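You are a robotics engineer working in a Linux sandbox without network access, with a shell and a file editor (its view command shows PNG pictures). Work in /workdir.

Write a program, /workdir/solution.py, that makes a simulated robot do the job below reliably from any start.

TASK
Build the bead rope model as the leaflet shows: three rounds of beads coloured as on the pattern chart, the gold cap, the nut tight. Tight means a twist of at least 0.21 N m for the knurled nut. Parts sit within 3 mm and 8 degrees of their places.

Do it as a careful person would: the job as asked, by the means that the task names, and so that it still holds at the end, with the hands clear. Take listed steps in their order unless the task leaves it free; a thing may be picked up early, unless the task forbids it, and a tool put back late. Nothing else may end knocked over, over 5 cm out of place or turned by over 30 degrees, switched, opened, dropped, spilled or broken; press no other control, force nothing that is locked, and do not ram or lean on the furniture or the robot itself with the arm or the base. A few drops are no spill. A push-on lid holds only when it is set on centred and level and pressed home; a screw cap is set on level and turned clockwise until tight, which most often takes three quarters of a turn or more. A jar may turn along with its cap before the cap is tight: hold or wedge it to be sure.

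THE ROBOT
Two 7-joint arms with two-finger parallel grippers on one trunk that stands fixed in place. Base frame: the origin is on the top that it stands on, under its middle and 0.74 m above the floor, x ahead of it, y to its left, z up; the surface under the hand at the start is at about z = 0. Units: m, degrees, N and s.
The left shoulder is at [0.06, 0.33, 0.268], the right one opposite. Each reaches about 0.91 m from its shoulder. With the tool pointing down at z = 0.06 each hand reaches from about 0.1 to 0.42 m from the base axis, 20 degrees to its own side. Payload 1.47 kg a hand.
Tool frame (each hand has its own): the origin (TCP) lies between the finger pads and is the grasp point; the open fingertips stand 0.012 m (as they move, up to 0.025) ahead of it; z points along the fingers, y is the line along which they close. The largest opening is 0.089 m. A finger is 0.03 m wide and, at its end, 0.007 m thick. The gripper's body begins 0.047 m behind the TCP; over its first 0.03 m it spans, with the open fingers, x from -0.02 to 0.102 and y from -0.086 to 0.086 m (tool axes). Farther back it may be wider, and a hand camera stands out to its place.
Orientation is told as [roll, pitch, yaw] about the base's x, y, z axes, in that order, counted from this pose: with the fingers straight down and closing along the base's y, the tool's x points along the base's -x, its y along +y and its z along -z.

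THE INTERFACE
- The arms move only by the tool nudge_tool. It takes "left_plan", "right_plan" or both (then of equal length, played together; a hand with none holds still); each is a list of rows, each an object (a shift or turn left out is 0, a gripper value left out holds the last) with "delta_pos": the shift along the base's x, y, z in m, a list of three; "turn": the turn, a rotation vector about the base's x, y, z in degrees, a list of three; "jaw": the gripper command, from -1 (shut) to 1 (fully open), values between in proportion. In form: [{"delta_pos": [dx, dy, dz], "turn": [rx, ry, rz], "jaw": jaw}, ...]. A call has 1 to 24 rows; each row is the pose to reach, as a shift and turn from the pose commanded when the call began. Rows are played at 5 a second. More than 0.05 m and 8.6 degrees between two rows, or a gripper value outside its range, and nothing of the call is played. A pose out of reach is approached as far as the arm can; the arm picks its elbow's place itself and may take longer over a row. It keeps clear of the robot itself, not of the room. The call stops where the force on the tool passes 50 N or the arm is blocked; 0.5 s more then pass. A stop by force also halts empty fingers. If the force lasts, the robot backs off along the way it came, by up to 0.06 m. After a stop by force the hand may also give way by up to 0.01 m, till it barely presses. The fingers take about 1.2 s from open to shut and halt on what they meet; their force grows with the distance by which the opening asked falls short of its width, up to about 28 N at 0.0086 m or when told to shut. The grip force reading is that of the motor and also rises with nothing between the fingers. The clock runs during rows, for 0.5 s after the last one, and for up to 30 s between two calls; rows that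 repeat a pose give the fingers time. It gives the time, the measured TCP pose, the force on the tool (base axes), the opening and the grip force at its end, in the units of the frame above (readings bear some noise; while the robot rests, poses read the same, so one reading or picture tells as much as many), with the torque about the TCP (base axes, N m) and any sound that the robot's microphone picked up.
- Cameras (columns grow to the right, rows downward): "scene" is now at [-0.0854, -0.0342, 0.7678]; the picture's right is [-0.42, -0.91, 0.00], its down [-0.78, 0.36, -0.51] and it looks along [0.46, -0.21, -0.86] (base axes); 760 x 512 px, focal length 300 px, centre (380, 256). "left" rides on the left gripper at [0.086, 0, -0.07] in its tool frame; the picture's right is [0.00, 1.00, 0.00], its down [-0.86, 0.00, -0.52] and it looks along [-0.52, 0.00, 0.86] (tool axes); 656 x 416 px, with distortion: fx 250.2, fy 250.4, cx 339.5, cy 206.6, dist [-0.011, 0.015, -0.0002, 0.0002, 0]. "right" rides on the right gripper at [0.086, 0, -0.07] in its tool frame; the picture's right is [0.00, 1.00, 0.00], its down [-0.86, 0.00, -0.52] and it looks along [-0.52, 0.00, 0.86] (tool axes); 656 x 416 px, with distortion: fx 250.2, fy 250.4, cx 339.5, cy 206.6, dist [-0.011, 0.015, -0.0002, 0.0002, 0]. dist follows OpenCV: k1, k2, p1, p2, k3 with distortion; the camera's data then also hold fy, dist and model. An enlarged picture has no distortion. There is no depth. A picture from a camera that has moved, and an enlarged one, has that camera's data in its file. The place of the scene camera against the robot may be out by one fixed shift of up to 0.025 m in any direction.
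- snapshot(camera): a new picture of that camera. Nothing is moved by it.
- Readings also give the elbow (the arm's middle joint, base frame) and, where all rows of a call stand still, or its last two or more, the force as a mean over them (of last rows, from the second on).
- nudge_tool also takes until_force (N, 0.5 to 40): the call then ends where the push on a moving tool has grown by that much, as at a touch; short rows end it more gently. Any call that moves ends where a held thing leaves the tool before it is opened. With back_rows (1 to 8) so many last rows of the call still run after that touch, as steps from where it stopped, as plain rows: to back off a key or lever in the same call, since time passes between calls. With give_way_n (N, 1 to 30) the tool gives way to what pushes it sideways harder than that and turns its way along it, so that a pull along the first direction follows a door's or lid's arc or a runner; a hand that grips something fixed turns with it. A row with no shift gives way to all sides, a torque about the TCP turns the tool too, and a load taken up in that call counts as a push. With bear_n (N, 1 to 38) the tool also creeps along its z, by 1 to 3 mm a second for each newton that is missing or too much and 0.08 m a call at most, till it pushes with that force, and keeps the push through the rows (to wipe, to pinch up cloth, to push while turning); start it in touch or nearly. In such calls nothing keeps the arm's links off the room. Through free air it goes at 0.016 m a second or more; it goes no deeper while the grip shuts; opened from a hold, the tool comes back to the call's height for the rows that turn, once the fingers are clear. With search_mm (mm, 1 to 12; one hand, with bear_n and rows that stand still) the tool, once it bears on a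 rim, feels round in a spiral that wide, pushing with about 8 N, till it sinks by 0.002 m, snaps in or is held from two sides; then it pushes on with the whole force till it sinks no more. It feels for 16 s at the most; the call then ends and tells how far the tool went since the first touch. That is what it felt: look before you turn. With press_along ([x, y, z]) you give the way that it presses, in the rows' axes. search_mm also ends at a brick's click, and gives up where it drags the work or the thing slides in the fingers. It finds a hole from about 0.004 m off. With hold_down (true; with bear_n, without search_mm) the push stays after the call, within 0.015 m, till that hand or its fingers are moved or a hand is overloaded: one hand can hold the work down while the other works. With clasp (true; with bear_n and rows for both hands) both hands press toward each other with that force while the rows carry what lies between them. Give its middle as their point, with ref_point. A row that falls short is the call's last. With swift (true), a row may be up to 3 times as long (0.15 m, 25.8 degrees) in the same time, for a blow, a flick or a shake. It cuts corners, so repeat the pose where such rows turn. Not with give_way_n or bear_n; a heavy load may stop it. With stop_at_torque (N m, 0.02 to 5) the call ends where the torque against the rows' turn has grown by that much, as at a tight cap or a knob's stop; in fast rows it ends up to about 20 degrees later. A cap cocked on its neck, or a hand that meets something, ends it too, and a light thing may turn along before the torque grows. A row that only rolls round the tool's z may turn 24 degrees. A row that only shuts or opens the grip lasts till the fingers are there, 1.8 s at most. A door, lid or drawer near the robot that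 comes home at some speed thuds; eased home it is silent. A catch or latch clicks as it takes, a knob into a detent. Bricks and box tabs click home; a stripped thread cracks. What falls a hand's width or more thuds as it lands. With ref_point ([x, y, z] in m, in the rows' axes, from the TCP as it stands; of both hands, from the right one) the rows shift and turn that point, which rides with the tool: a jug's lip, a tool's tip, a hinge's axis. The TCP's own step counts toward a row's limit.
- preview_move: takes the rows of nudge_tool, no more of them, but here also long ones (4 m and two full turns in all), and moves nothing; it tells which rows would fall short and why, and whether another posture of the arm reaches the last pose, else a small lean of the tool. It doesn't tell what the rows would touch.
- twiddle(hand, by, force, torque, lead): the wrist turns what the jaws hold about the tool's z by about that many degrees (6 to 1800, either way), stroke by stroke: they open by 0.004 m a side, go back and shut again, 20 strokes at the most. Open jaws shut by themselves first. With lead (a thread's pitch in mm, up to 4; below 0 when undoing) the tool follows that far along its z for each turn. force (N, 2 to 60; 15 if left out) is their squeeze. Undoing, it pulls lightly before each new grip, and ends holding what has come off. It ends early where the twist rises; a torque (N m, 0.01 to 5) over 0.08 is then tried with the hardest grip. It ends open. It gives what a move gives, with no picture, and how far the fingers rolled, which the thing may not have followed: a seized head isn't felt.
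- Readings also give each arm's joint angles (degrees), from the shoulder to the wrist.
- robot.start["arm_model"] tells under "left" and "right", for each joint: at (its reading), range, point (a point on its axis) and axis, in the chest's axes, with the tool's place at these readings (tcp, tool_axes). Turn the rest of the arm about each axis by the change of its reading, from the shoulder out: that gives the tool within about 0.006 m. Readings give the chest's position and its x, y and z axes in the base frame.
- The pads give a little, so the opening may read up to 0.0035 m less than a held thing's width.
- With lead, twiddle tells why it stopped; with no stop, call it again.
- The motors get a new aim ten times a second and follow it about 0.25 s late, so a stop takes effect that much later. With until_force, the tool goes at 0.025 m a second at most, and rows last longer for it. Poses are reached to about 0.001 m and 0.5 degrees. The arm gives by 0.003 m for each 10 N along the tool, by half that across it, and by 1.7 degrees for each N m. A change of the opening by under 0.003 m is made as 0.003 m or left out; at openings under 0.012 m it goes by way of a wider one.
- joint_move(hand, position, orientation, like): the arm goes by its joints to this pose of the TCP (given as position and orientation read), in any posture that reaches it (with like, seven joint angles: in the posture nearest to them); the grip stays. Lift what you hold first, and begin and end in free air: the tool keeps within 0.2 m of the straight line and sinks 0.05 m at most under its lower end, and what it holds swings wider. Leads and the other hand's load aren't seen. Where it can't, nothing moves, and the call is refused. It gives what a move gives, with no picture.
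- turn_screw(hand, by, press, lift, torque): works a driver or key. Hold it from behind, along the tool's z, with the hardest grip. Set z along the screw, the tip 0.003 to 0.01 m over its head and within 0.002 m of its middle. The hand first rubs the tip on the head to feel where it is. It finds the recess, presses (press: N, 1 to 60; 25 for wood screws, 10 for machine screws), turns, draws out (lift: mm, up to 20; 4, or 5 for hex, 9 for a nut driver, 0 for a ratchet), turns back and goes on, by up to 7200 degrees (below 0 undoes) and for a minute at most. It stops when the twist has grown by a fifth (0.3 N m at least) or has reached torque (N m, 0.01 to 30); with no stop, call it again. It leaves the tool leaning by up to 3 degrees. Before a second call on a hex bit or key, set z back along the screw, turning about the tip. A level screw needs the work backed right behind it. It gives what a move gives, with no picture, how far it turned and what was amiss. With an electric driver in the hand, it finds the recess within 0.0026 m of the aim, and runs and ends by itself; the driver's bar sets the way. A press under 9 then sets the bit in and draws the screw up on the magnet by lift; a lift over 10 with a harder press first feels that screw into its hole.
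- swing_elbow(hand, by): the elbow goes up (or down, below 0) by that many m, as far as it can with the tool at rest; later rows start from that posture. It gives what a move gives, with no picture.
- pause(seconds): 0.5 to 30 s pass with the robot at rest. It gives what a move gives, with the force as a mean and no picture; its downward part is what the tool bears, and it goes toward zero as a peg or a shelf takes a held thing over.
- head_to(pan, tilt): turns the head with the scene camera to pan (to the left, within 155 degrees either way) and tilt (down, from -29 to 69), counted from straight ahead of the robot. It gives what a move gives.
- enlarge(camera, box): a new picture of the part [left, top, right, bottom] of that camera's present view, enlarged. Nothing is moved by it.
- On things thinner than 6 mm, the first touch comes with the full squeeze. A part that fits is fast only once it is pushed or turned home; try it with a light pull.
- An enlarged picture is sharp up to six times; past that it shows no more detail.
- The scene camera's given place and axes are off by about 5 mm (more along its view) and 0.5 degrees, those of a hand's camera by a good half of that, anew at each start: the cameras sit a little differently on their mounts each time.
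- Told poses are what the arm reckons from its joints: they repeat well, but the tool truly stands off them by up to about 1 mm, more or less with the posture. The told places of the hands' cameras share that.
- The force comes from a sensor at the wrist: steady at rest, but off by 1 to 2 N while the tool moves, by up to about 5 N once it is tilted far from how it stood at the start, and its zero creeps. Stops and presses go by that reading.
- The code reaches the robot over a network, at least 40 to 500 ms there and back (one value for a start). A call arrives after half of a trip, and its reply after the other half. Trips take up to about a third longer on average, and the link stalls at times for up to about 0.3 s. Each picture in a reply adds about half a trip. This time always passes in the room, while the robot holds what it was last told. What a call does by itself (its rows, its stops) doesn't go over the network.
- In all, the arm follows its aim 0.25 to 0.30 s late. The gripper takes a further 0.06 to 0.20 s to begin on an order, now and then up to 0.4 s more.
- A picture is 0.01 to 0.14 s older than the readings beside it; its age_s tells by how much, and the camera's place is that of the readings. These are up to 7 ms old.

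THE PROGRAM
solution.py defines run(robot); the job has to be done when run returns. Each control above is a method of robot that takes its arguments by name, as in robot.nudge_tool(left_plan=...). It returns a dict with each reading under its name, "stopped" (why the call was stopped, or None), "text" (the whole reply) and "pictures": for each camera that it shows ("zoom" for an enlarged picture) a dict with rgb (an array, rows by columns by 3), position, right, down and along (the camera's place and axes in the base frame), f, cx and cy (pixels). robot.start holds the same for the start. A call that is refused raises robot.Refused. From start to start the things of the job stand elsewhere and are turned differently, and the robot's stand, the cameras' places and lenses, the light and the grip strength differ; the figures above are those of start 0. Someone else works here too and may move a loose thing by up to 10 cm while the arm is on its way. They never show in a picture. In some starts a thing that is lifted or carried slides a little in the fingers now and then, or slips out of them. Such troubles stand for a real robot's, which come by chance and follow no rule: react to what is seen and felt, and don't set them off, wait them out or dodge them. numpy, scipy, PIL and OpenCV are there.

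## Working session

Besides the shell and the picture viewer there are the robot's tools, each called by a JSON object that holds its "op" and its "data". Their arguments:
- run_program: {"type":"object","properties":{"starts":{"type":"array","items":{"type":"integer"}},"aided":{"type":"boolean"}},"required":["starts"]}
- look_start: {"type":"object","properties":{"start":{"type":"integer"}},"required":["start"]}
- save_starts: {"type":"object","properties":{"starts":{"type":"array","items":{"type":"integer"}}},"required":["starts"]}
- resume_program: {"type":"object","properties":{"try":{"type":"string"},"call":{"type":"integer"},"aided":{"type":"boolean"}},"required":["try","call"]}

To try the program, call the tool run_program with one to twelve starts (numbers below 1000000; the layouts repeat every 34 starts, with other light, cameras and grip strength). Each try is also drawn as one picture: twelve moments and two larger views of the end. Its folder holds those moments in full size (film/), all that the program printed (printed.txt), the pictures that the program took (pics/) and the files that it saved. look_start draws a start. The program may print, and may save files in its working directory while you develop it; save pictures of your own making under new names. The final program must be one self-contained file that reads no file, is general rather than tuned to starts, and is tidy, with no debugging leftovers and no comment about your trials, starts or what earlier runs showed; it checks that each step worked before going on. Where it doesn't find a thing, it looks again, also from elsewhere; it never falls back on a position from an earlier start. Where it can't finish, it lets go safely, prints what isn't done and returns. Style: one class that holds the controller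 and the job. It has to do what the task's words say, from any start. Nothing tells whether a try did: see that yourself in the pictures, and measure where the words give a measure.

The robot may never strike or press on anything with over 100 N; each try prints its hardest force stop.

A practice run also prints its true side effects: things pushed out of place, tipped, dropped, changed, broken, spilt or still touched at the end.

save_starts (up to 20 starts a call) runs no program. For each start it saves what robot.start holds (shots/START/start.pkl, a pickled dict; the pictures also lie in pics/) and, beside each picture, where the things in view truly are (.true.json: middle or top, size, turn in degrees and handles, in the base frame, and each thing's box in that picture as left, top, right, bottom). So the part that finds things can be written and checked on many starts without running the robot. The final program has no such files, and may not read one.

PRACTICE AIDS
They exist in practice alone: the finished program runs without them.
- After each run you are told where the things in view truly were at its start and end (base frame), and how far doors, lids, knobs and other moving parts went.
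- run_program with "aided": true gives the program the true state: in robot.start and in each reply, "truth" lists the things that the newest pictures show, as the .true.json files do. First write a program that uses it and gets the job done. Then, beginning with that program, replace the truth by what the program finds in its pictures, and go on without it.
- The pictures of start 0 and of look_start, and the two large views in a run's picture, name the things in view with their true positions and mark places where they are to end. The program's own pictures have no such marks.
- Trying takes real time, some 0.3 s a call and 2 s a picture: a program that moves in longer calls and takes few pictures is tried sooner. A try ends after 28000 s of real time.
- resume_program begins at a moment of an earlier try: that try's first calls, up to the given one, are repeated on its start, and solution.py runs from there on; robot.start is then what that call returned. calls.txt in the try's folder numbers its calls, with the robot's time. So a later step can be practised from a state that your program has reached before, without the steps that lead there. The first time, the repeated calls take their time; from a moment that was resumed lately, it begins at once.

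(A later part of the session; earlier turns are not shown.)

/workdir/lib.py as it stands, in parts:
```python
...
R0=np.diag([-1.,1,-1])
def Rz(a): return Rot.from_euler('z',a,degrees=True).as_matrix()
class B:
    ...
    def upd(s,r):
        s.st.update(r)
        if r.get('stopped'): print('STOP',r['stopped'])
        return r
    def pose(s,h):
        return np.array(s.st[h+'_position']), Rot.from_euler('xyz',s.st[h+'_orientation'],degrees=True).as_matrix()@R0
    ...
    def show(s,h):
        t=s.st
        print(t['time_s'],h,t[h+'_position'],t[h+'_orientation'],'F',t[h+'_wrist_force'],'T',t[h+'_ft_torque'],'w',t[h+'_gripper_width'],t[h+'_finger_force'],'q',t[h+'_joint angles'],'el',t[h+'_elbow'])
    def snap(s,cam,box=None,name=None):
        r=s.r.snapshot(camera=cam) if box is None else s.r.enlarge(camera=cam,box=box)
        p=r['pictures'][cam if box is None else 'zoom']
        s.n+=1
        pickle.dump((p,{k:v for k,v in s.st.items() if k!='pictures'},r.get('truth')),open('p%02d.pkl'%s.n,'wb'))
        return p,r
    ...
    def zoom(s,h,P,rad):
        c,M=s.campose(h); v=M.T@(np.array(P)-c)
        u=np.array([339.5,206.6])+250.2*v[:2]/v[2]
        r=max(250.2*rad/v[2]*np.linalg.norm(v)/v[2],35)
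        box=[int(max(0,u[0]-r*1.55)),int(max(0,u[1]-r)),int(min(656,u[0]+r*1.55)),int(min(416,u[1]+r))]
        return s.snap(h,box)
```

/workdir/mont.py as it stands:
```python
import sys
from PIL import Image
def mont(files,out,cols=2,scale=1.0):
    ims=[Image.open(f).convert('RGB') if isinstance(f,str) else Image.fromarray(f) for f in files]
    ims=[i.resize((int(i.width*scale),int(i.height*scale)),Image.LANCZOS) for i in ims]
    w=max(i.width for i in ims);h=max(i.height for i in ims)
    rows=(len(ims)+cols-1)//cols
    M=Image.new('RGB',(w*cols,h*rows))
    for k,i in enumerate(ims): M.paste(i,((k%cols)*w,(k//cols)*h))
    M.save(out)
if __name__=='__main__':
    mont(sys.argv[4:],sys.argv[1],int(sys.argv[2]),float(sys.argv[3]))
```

```bash
cd /workdir; cat > m3.py <<'EOF'
import json,numpy as np,cv2
im=np.full((1000,1000,3),255,np.uint8)
def px(p): return (int(300-p[1]*1000),int(900-p[0]*1000))
for c,r in [((0,0),0.05),((0.06,0.33),0.065),((0.06,-0.33),0.065),((0.06,-0.33),0.2),((0.06,-0.33),0.72),((0.06,0.33),0.72)]:
    cv2.circle(im,px(c),int(r*1000),(0,0,0),1)
for s in range(20):
    t=json.load(open(f'shots/{s}/pics/000_scene.true.json'))['things']
    b=np.array([x['centre'][:2] for x in t if 'bead' in x['name']])
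    S=np.array(t[0]['centre'][:2])
    cv2.circle(im,px(S),68,(150,150,200),1)
    for p in b: cv2.circle(im,px(p),6,(200,0,0),-1); cv2.putText(im,str(s),(px(p)[0]+5,px(p)[1]),0,0.35,(0,0,0))
    dr=np.linalg.norm(b-[0.06,-0.33],axis=1); dm=np.linalg.norm(b,axis=1)
    D=np.linalg.norm(b[:,None]-b[None],axis=2)+np.eye(len(b))
    print(s,'near R',np.round(np.sort(dr)[:3],3),'far R',np.round(np.sort(dr)[-2:],3),'mast',dm.min().round(3),'pair',D.min().round(3),'stand',np.linalg.norm(b-S,axis=1).min().round(3),'S-L',np.linalg.norm(S-[0.06,0.33]).round(3),set(x['tilt'] for x in t),set(tuple(x['size']) for x in t))
cv2.imwrite('v/a.png',im)
EOF
python3 m3.py
```

```text
0 near R [0.12  0.179 0.211] far R [0.641 0.767] mast 0.3 pair 0.06 stand 0.118 S-L 0.721 {0} {(0.136, 0.136, 0.135), (0.029, 0.029, 0.022)}
1 near R [0.145 0.203 0.231] far R [0.552 0.63 ] mast 0.242 pair 0.05 stand 0.117 S-L 0.588 {0} {(0.136, 0.136, 0.135), (0.029, 0.029, 0.022)}
2 near R [0.223 0.305 0.318] far R [0.556 0.575] mast 0.208 pair 0.052 stand 0.103 S-L 0.688 {0} {(0.136, 0.136, 0.135), (0.029, 0.029, 0.022)}
3 near R [0.133 0.152 0.234] far R [0.551 0.609] mast 0.207 pair 0.068 stand 0.127 S-L 0.619 {0} {(0.136, 0.136, 0.135), (0.029, 0.029, 0.022)}
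4 near R [0.24  0.265 0.298] far R [0.563 0.596] mast 0.093 pair 0.06 stand 0.116 S-L 0.753 {0} {(0.136, 0.136, 0.135), (0.029, 0.029, 0.022)}
5 near R [0.245 0.261 0.266] far R [0.596 0.647] mast 0.171 pair 0.067 stand 0.143 S-L 0.732 {0} {(0.136, 0.136, 0.135), (0.029, 0.029, 0.022)}
6 near R [0.225 0.27  0.307] far R [0.646 0.679] mast 0.152 pair 0.055 stand 0.134 S-L 0.659 {0} {(0.136, 0.136, 0.135), (0.029, 0.029, 0.022)}
7 near R [0.166 0.25  0.297] far R [0.595 0.645] mast 0.261 pair 0.067 stand 0.105 S-L 0.706 {0} {(0.136, 0.136, 0.135), (0.029, 0.029, 0.022)}
8 near R [0.19  0.265 0.265] far R [0.683 0.767] mast 0.166 pair 0.059 stand 0.169 S-L 0.693 {0} {(0.136, 0.136, 0.135), (0.029, 0.029, 0.022)}
9 near R [0.193 0.226 0.267] far R [0.574 0.687] mast 0.165 pair 0.06 stand 0.121 S-L 0.688 {0} {(0.136, 0.136, 0.135), (0.029, 0.029, 0.022)}
10 near R [0.118 0.229 0.243] far R [0.556 0.734] mast 0.206 pair 0.068 stand 0.127 S-L 0.646 {0} {(0.136, 0.136, 0.135), (0.029, 0.029, 0.022)}
11 near R [0.144 0.224 0.226] far R [0.57  0.616] mast 0.16 pair 0.065 stand 0.129 S-L 0.718 {0} {(0.136, 0.136, 0.135), (0.029, 0.029, 0.022)}
12 near R [0.166 0.225 0.285] far R [0.626 0.668] mast 0.213 pair 0.072 stand 0.115 S-L 0.688 {0} {(0.136, 0.136, 0.135), (0.029, 0.029, 0.022)}
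13 near R [0.16  0.178 0.203] far R [0.529 0.563] mast 0.152 pair 0.062 stand 0.136 S-L 0.575 {0} {(0.136, 0.136, 0.135), (0.029, 0.029, 0.022)}
14 near R [0.199 0.218 0.275] far R [0.66  0.691] mast 0.127 pair 0.066 stand 0.15 S-L 0.68 {0} {(0.136, 0.136, 0.135), (0.029, 0.029, 0.022)}
15 near R [0.212 0.289 0.29 ] far R [0.562 0.585] mast 0.131 pair 0.06 stand 0.116 S-L 0.637 {0} {(0.136, 0.136, 0.135), (0.029, 0.029, 0.022)}
16 near R [0.217 0.28  0.302] far R [0.605 0.731] mast 0.301 pair 0.056 stand 0.139 S-L 0.718 {0} {(0.136, 0.136, 0.135), (0.029, 0.029, 0.022)}
17 near R [0.098 0.179 0.182] far R [0.592 0.707] mast 0.139 pair 0.057 stand 0.127 S-L 0.69 {0} {(0.136, 0.136, 0.135), (0.029, 0.029, 0.022)}
18 near R [0.142 0.214 0.219] far R [0.599 0.602] mast 0.148 pair 0.059 stand 0.122 S-L 0.662 {0} {(0.136, 0.136, 0.135), (0.029, 0.029, 0.022)}
19 near R [0.1   0.183 0.215] far R [0.522 0.525] mast 0.215 pair 0.065 stand 0.119 S-L 0.522 {0} {(0.136, 0.136, 0.135), (0.029, 0.029, 0.022)}
```

View /workdir/v/a.png

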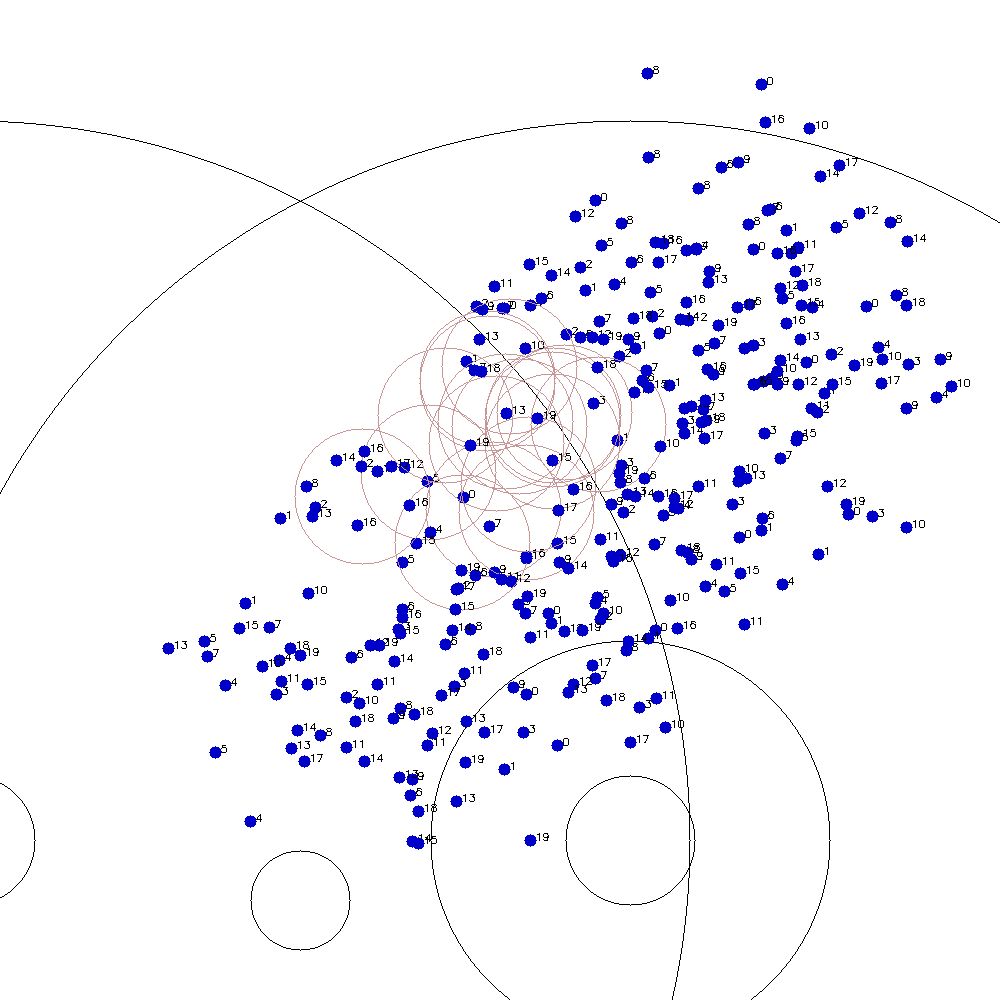

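```bash
cd /workdir; cat > m4.py <<'EOF'
import pickle,numpy as np,cv2
from mont import mont
ims=[]
for s in [0,4,10,13,15,16,19,8]:
    p=pickle.load(open(f'shots/{s}/start.pkl','rb'))['pictures']['scene']
    X,Y=np.meshgrid(np.arange(1.1,-0.3,-0.004),np.arange(0.8,-1.0,-0.004),indexing='ij')
    v=(np.dstack([X,Y,0*X])-p['position'])@np.array([p['right'],p['down'],p['along']]).T
    im=cv2.remap(p['rgb'],(p['cx']+p['f']*v[...,0]/v[...,2]).astype('f4'),(p['cy']+p['f']*v[...,1]/v[...,2]).astype('f4'),1)
    for x in np.arange(-0.2,1.1,0.2):
        for y in np.arange(-0.8,0.8,0.2): cv2.circle(im,(int((0.8-y)/0.004),int((1.1-x)/0.004)),2 if abs(x)+abs(y)>0.01 else 5,(255,0,0),-1)
    cv2.putText(im,str(s),(5,20),0,0.7,(255,255,0)); ims.append(im)
mont(ims,'v/a.png',4,1)
EOF
python3 m4.py
```

```text
(no output)
```

View /workdir/v/a.png

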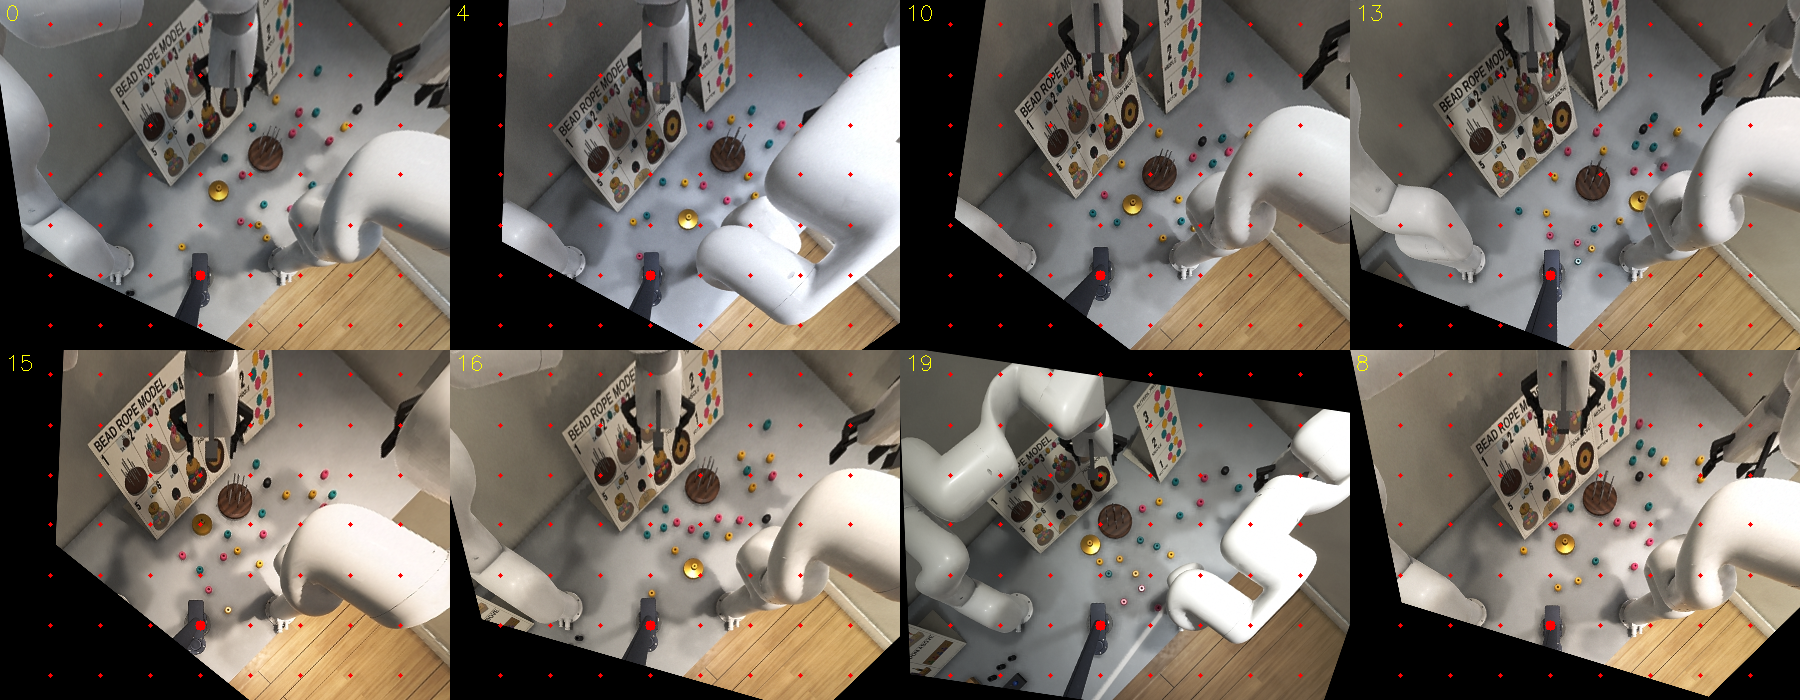

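```bash
cd /workdir; cat >> lib.py <<'EOF'
SH={'right':np.array([0.06,-0.33]),'left':np.array([0.06,0.33])}
def ori(yaw,lean=(0,0)):
    # lean: horizontal vector (deg) toward which the fingers point
    v=np.array([lean[1],-lean[0],0.0])
    return Rot.from_rotvec(v,degrees=True).as_matrix()@Rz(yaw)@R0
def azim(h,p):
    d=np.array(p[:2])-SH[h]; return np.degrees(np.arctan2(d[1],d[0]))
def split(h,p,R):
    z=R[:,2]; t=np.degrees(np.arccos(np.clip(-z[2],-1,1))); n=np.linalg.norm(z[:2])
    lean=z[:2]/n*t if n>1e-9 else np.zeros(2)
    Y=Rot.from_rotvec([-lean[1],lean[0],0],degrees=True).as_matrix()@R@R0.T
    yaw=np.degrees(np.arctan2(Y[1,0],Y[0,0]))
    return yaw,lean
class C(B):
    def __init__(s,robot):
        super().__init__(robot); s.y={'left':0.,'right':0.}
    def cur(s,h):
        p,R=s.pose(h); y,l=split(h,p,R); y=s.y[h]+(y-s.y[h]+180)%360-180; s.y[h]=y
        return p,y,l
    def path(s,h,ways,step=0.04,ang=8):
        p,y,l=s.cur(h); out=[]
        for (p1,y1,l1) in ways:
            p1=np.array(p1,float); l1=np.array(l1,float)
            a0,a1=azim(h,p),azim(h,p1); r0,r1=np.linalg.norm(p[:2]-SH[h]),np.linalg.norm(p1[:2]-SH[h])
            L=np.linalg.norm([np.radians(a1-a0)*max(r0,r1),r1-r0,p1[2]-p[2]])
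            n=int(max(1,np.ceil(L/step),np.ceil(np.hypot(y1-y,np.linalg.norm(l1-l))/ang)))
            for i in range(1,n+1):
                t=i/n; a=np.radians(a0+(a1-a0)*t); r=r0+(r1-r0)*t
                out.append((np.r_[SH[h]+r*np.array([np.cos(a),np.sin(a)]),p[2]+(p1[2]-p[2])*t],y+(y1-y)*t,l+(l1-l)*t))
            p,y,l=p1,y1,l1
        return out
    def rows(s,h,pts):
        p,R=s.pose(h)
        return [{'delta_pos':[float(v) for v in q-p],'turn':[float(v) for v in Rot.from_matrix(ori(y,l)@R.T).as_rotvec(degrees=True)]} for q,y,l in pts]
    def go(s,h,*ways,jaw=None,step=0.04,**kw):
        pts=s.path(h,ways,step=step)
        while pts:
            k=int(np.ceil(len(pts)/np.ceil(len(pts)/20)))
            rows=s.rows(h,pts[:k])
            if jaw is not None:
                for x in rows: x['jaw']=jaw
            r=s.upd(s.r.nudge_tool(**{h+'_plan':rows},**kw)); s.y[h]=pts[k-1][1]; pts=pts[k:]
            if r['stopped']: break
        s.show(h); return r
    def prev(s,h,*ways):
        pts=s.path(h,ways,step=0.1,ang=30)
        return s.r.preview_move(**{h+'_plan':s.rows(h,pts)})
EOF
cat lib.py > solution.py; cat >> solution.py <<'EOF'
def run(robot):
    b=C(robot)
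    b.go('left',([0.28,0.17,0.35],20,(0,0)))
    b.go('right',([0.40,-0.25,0.3],190,(0,0)))
    b.snap('right'); b.snap('scene')
    b.go('right',([0.3,-0.1,0.15],190,(-30,10)))
    b.snap('right')
    b.go('right',([0.40,-0.25,0.3],190,(0,0)))
    first=True
    for P in [(0.158,-0.33),(0.06,-0.23),(0.155,-0.257),(0.079,0.05),(0.057,-0.118),(0.816,-0.461)]:
        a=azim('right',P); u=np.array([np.cos(np.radians(a)),np.sin(np.radians(a))])
        for t in ([10,20,30] if P[0]>0.6 else [0,-10,-20,-30,-40]):
            l=u*t; z=ori(a+180,l)[:,2]; G=np.r_[P,0.011]-0.017*z
            pre=G-0.08*z; hi=np.r_[SH['right']+u*np.clip(np.linalg.norm(pre[:2]-SH['right']),0.28,0.7),0.2]
            r=b.prev('right',(hi,a+180,l),(pre,a+180,l),(G,a+180,l))
            if first: print({k:v for k,v in r.items()}); first=False
            print(P,t,r['text'].replace('\n',' | ')[:400])
EOF
```

```text
(no output)
```

{"op": "run_program", "data": {"starts": [17]}}

```text
start 17: the program ran to its end; ended at 28 s after 36 calls; force stops 0; side effects: none; picture: runs/006_start17/film.png
truly, at the start (base frame, m): pin stand middle [0.517, -0.187, 0.068], turned 55.0 degrees; pink model bead middle [0.39, -0.258, 0.011], turned 65.0 degrees; yellow model bead middle [0.593, -0.437, 0.011], turned -55.0 degrees; teal model bead middle [0.735, -0.539, 0.011], turned -36.0 degrees; pink model bead middle [0.235, -0.292, 0.011], turned -5.0 degrees; yellow model bead middle [0.434, -0.091, 0.011], turned 164.0 degrees; teal model bead middle [0.638, -0.358, 0.011], turned 81.0 degrees; teal model bead middle [0.517, -0.581, 0.011], turned -133.0 degrees; pink model bead middle [0.402, -0.374, 0.011], turned 91.0 degrees; yellow model bead middle [0.139, -0.004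, 0.011], turned 104.0 degrees; teal model bead middle [0.158, -0.33, 0.011], turned 30.0 degrees; pink model bead middle [0.168, -0.184, 0.011], turned 142.0 degrees; yellow model bead middle [0.462, -0.404, 0.011], turned -79.0 degrees; yellow model bead middle [0.629, -0.495, 0.011], turned 121.0 degrees; teal model bead middle [0.205, -0.141, 0.011], turned -69.0 degrees; pink model bead middle [0.311, -0.156, 0.011], turned 2.0 degrees
truly, at the end (base frame, m): pin stand middle [0.517, -0.187, 0.068], turned 55.0 degrees; pink model bead middle [0.39, -0.258, 0.011], turned 65.0 degrees; yellow model bead middle [0.593, -0.437, 0.011], turned -55.0 degrees; teal model bead middle [0.735, -0.539, 0.011], turned -36.0 degrees; pink model bead middle [0.235, -0.292, 0.011], turned -5.0 degrees; yellow model bead middle [0.434, -0.091, 0.011], turned 164.0 degrees; teal model bead middle [0.638, -0.358, 0.011], turned 81.0 degrees; teal model bead middle [0.517, -0.581, 0.011], turned -133.0 degrees; pink model bead middle [0.402, -0.374, 0.011], turned 91.0 degrees; yellow model bead middle [0.139, -0.004, 0.011], turned 104.0 degrees; teal model bead middle [0.158, -0.33, 0.011], turned 30.0 degrees; pink model bead middle [0.168, -0.184, 0.011], turned 142.0 degrees; yellow model bead middle [0.462, -0.404, 0.011], turned -79.0 degrees; yellow model bead middle [0.629, -0.495, 0.011], turned 121.0 degrees; teal model bead middle [0.205, -0.141, 0.011], turned -69.0 degrees; pink model bead middle [0.311, -0.156, 0.011], turned 2.0 degrees
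meet the robot's body; short by 0.008 m and 2.0 degrees; another posture of the arm reaches the last pose)
(0.155, -0.257) 0 right hand would fall short: row 4, 5 (row 4: joint 2, 4 at its end (1 is at the shoulder); short by 0.01 m and 0.0 degrees; no clear posture reaches the last pose from here; it does with the tool turned by [-9.0, 12.0, 0.0] degrees about the base axes)
(0.155, -0.257) -10 right hand would fall short: row 5 (row 5: the arm would meet the robot's body; short by 0.013 m and 0.0 degrees; another posture of the arm reaches the last pose)
(0.155, -0.257) -20 every row is in reach
(0.155, -0.257) -30 every row is in reach
(0.155, -0.257) -40 every row is in reach
(0.079, 0.05) 0 right hand would fall short: row 8 (row 8: the arm would meet the robot's body; short by 0.035 m and 0.0 degrees; no clear posture reaches the last pose from here)
(0.079, 0.05) -10 right hand would fall short: row 8 (row 8: the arm would meet the robot's body; short by 0.031 m and 0.0 degrees; no clear posture reaches the last pose from here)
(0.079, 0.05) -20 right hand would fall short: row 5, 6, 7, 8 (row 5: the arm would meet the other arm; short by 0.056 m and 9.0 degrees; no clear posture reaches the last pose from here; it does with the tool turned by [1.0, 28.0, -10.0] degrees about the base axes)
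(0.079, 0.05) -30 right hand would fall short: row 4, 5, 6, 7, 8, 9 (row 4: the arm would meet the other arm; short by 0.051 m and 8.0 degrees; another posture of the arm reaches the last pose)
(0.079, 0.05) -40 right hand would fall short: row 4, 5, 6, 7, 8, 9 (row 4: the arm would meet the other arm; short by 0.081 m and 13.0 degrees; another posture of the arm reaches the last pose)
(0.057, -0.118) 0 every row is in reach
(0.057, -0.118) -10 every row is in reach
(0.057, -0.118) -20 every row is in reach
(0.057, -0.118) -30 right hand would fall short: row 5, 6, 7, 8 (row 5: the arm would meet the robot's body; short by 0.007 m and 1.0 degrees; no clear posture reaches the last pose from here; it does with the tool turned by [0.0, 13.0, -8.0] degrees about the base axes)
(0.057, -0.118) -40 right hand would fall short: row 5, 6, 7, 8 (row 5: the arm would meet the robot's body; short by 0.012 m and 3.0 degrees; no clear posture reaches the last pose from here; it does with the tool turned by [0.0, 11.0, -10.0] degrees about the base axes)
(0.816, -0.461) 10 every row is in reach
(0.816, -0.461) 20 every row is in reach
(0.816, -0.461) 30 every row is in reach
```

```bash
cd /workdir; cut -c1-600 runs/006*/printed.txt ; cd runs/006*/pics;  python3 ../../../mont.py ../../../v/a.png 3 0.9 $(ls 00[1-9]*.png)
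```

```text
2.3 left [0.2794, 0.1704, 0.3494] [-0.2, -0.1, 19.9] F [0.0, 0.1, 0.1] T [-0.01, 0.0, 0.0] w 0.0888 0.1 q [39.8, -40.3, -2.4, 131.4, -1.6, 88.7, -122.2] el [-0.0541, 0.4281, 0.525]
9.0 right [0.3999, -0.2507, 0.2993] [-0.1, -0.2, -170.1] F [-0.3, -0.7, -0.4] T [0.1, -0.03, 0.0] w 0.0888 0.1 q [-3.0, -26.0, 13.1, 129.4, 6.0, 76.3, -2.5] el [-0.0222, -0.314, 0.554]
12.7 right [0.2997, -0.0994, 0.1503] [-16.1, -27.4, -165.8] F [0.2, -0.6, 0.1] T [0.07, 0.02, -0.04] w 0.0888 0.0 q [6.4, -3.8, 22.4, 135.1, 24.8, 73.0, 5.6] el [0.0869, -0.3071, 0.5641]
15.6 right [0.4001, -0.251, 0.3001] [-0.4, 0.0, -170.0] F [0.0, -0.4, -0.1] T [0.05, 0.01, 0.0] w 0.0888 0.2 q [-4.6, -26.3, 14.1, 129.4, 6.8, 76.3, -3.5] el [-0.0232, -0.3111, 0.5529]
{'stopped': None, 'text': 'right hand would fall short: row 5, 6 (row 5: joint 4 at its end (1 is at the shoulder); short by 0.031 m and 0.0 degrees; no clear posture reaches the last pose from here; it does with the tool turned by [-21.0, 21.0, 0.0] degrees about the base axes)', 'right hand would fall short': 'row 5, 6 (row 5: joint 4 at its end (1 is at the shoulder); short by 0.031 m and 0.0 degrees; no clear posture reaches the last pose from here; it does with the tool turned by [-21.0, 21.0, 0.0] degrees about the base axes)', 'pictures': {}}
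(0.158, -0.33) 0 right hand would fall short: row 5, 6 (row 5: joint 4 at its end (1 is at the shoulder); short by 0.031 m and 0.0 degrees; no clear posture reaches the last pose from here; it does with the tool turned by [-21.0, 21.0, 0.0] degrees about the base axes)
(0.158, -0.33) -10 right hand would fall short: row 5 (row 5: the arm would meet the robot's body; short by 0.051 m and 0.0 degrees; no clear posture reaches the last pose from here; it does with the tool turned by [-10.0, 11.0, 2.0] degrees about the base axes)
(0.158, -0.33) -20 every row is in reach
(0.158, -0.33) -30 every row is in reach
(0.158, -0.33) -40 every row is in reach
(0.06, -0.23) 0 right hand would fall short: row 8, 9 (row 8: the arm would meet the robot's body; short by 0.027 m and 0.0 degrees; no clear posture reaches the last pose from here; it does with the tool turned by [-21.0, -21.0, 0.0] degrees about the base axes)
(0.06, -0.23) -10 right hand would fall short: row 8 (row 8: joint 2, 4 at its end (1 is at the shoulder); short by 0.04 m and 0.0 degrees; no clear posture reaches the last pose from here; it does with the tool turned by [0.0, 15.0, -3.0] degrees about the base axes)
(0.06, -0.23) -20 every row is in reach
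(0.06, -0.23) -30 every row is in reach
(0.06, -0.23) -40 right hand would fall short: row 5, 6 (row 5: the arm would meet the robot's body; short by 0.008 m and 2.0 degrees; another posture of the arm reaches the last pose)
(0.155, -0.257) 0 right hand would fall short: row 4, 5 (row 4: joint 2, 4 at its end (1 is at the shoulder); short by 0.01 m and 0.0 degrees; no clear posture reaches the last pose from here; it does with the tool turned by [-9.0, 12.0, 0.0] degrees about the base axes)
(0.155, -0.257) -10 right hand would fall short: row 5 (row 5: the arm would meet the robot's body; short by 0.013 m and 0.0 degrees; another posture of the arm reaches the last pose)
(0.155, -0.257) -20 every row is in reach
(0.155, -0.257) -30 every row is in reach
(0.155, -0.257) -40 every row is in reach
(0.079, 0.05) 0 right hand would fall short: row 8 (row 8: the arm would meet the robot's body; short by 0.035 m and 0.0 degrees; no clear posture reaches the last pose from here)
(0.079, 0.05) -10 right hand would fall short: row 8 (row 8: the arm would meet the robot's body; short by 0.031 m and 0.0 degrees; no clear posture reaches the last pose from here)
(0.079, 0.05) -20 right hand would fall short: row 5, 6, 7, 8 (row 5: the arm would meet the other arm; short by 0.056 m and 9.0 degrees; no clear posture reaches the last pose from here; it does with the tool turned by [1.0, 28.0, -10.0] degrees about the base axes)
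(0.079, 0.05) -30 right hand would fall short: row 4, 5, 6, 7, 8, 9 (row 4: the arm would meet the other arm; short by 0.051 m and 8.0 degrees; another posture of the arm reaches the last pose)
(0.079, 0.05) -40 right hand would fall short: row 4, 5, 6, 7, 8, 9 (row 4: the arm would meet the other arm; short by 0.081 m and 13.0 degrees; another posture of the arm reaches the last pose)
(0.057, -0.118) 0 every row is in reach
(0.057, -0.118) -10 every row is in reach
(0.057, -0.118) -20 every row is in reach
(0.057, -0.118) -30 right hand would fall short: row 5, 6, 7, 8 (row 5: the arm would meet the robot's body; short by 0.007 m and 1.0 degrees; no clear posture reaches the last pose from here; it does with the tool turned by [0.0, 13.0, -8.0] degrees about the base axes)
(0.057, -0.118) -40 right hand would fall short: row 5, 6, 7, 8 (row 5: the arm would meet the robot's body; short by 0.012 m and 3.0 degrees; no clear posture reaches the last pose from here; it does with the tool turned by [0.0, 11.0, -10.0] degrees about the base axes)
(0.816, -0.461) 10 every row is in reach
(0.816, -0.461) 20 every row is in reach
(0.816, -0.461) 30 every row is in reach
```

View /workdir/v/a.png

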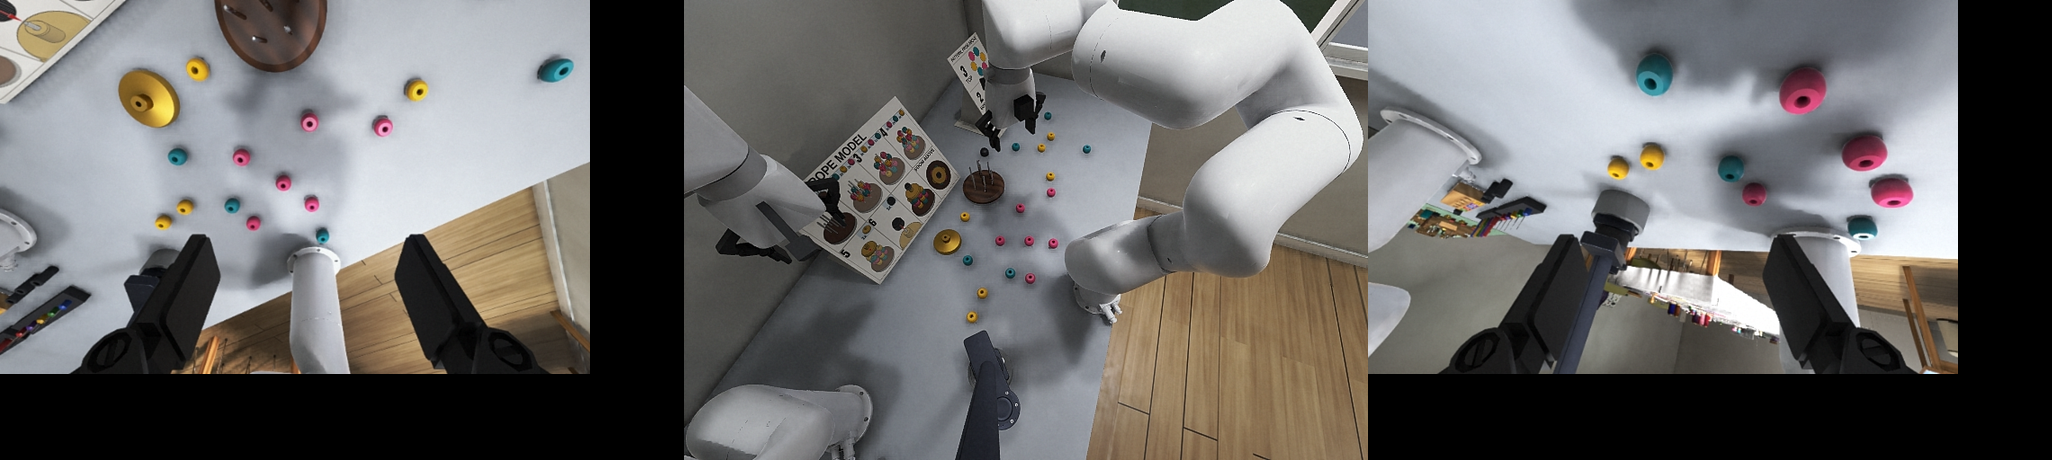

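```bash
cd /workdir; cat lib.py > solution.py; cat >> solution.py <<'EOF'
def run(robot):
    b=C(robot); b.show=lambda h:None
    b.go('left',([0.27,0.17,0.55],20,(0,0)))
    for y in (30,90,150,210,270,330):
        b.go('right',([0.42,-0.27,0.36],y,(0,0)))
        b.snap('right')
    b.snap('left'); b.snap('scene')
    S=np.array([0.45,-0.2,0])
    for k in range(2):
        S=np.array(b.snap('right')[1]['truth'][0]['centre']); S[2]=0
        b.go('right',(S+[0,0,0.19],320,(0,0)))
    for y,z in ((320,0.19),(230,0.175),(140,0.19),(50,0.175)):
        b.go('right',(S+[0,0,z],y,(0,0)))
        b.upd(robot.pause(seconds=0.5))
        b.zoom('right',S+[0,0,0.055],0.08)
EOF
```

```text
(no output)
```

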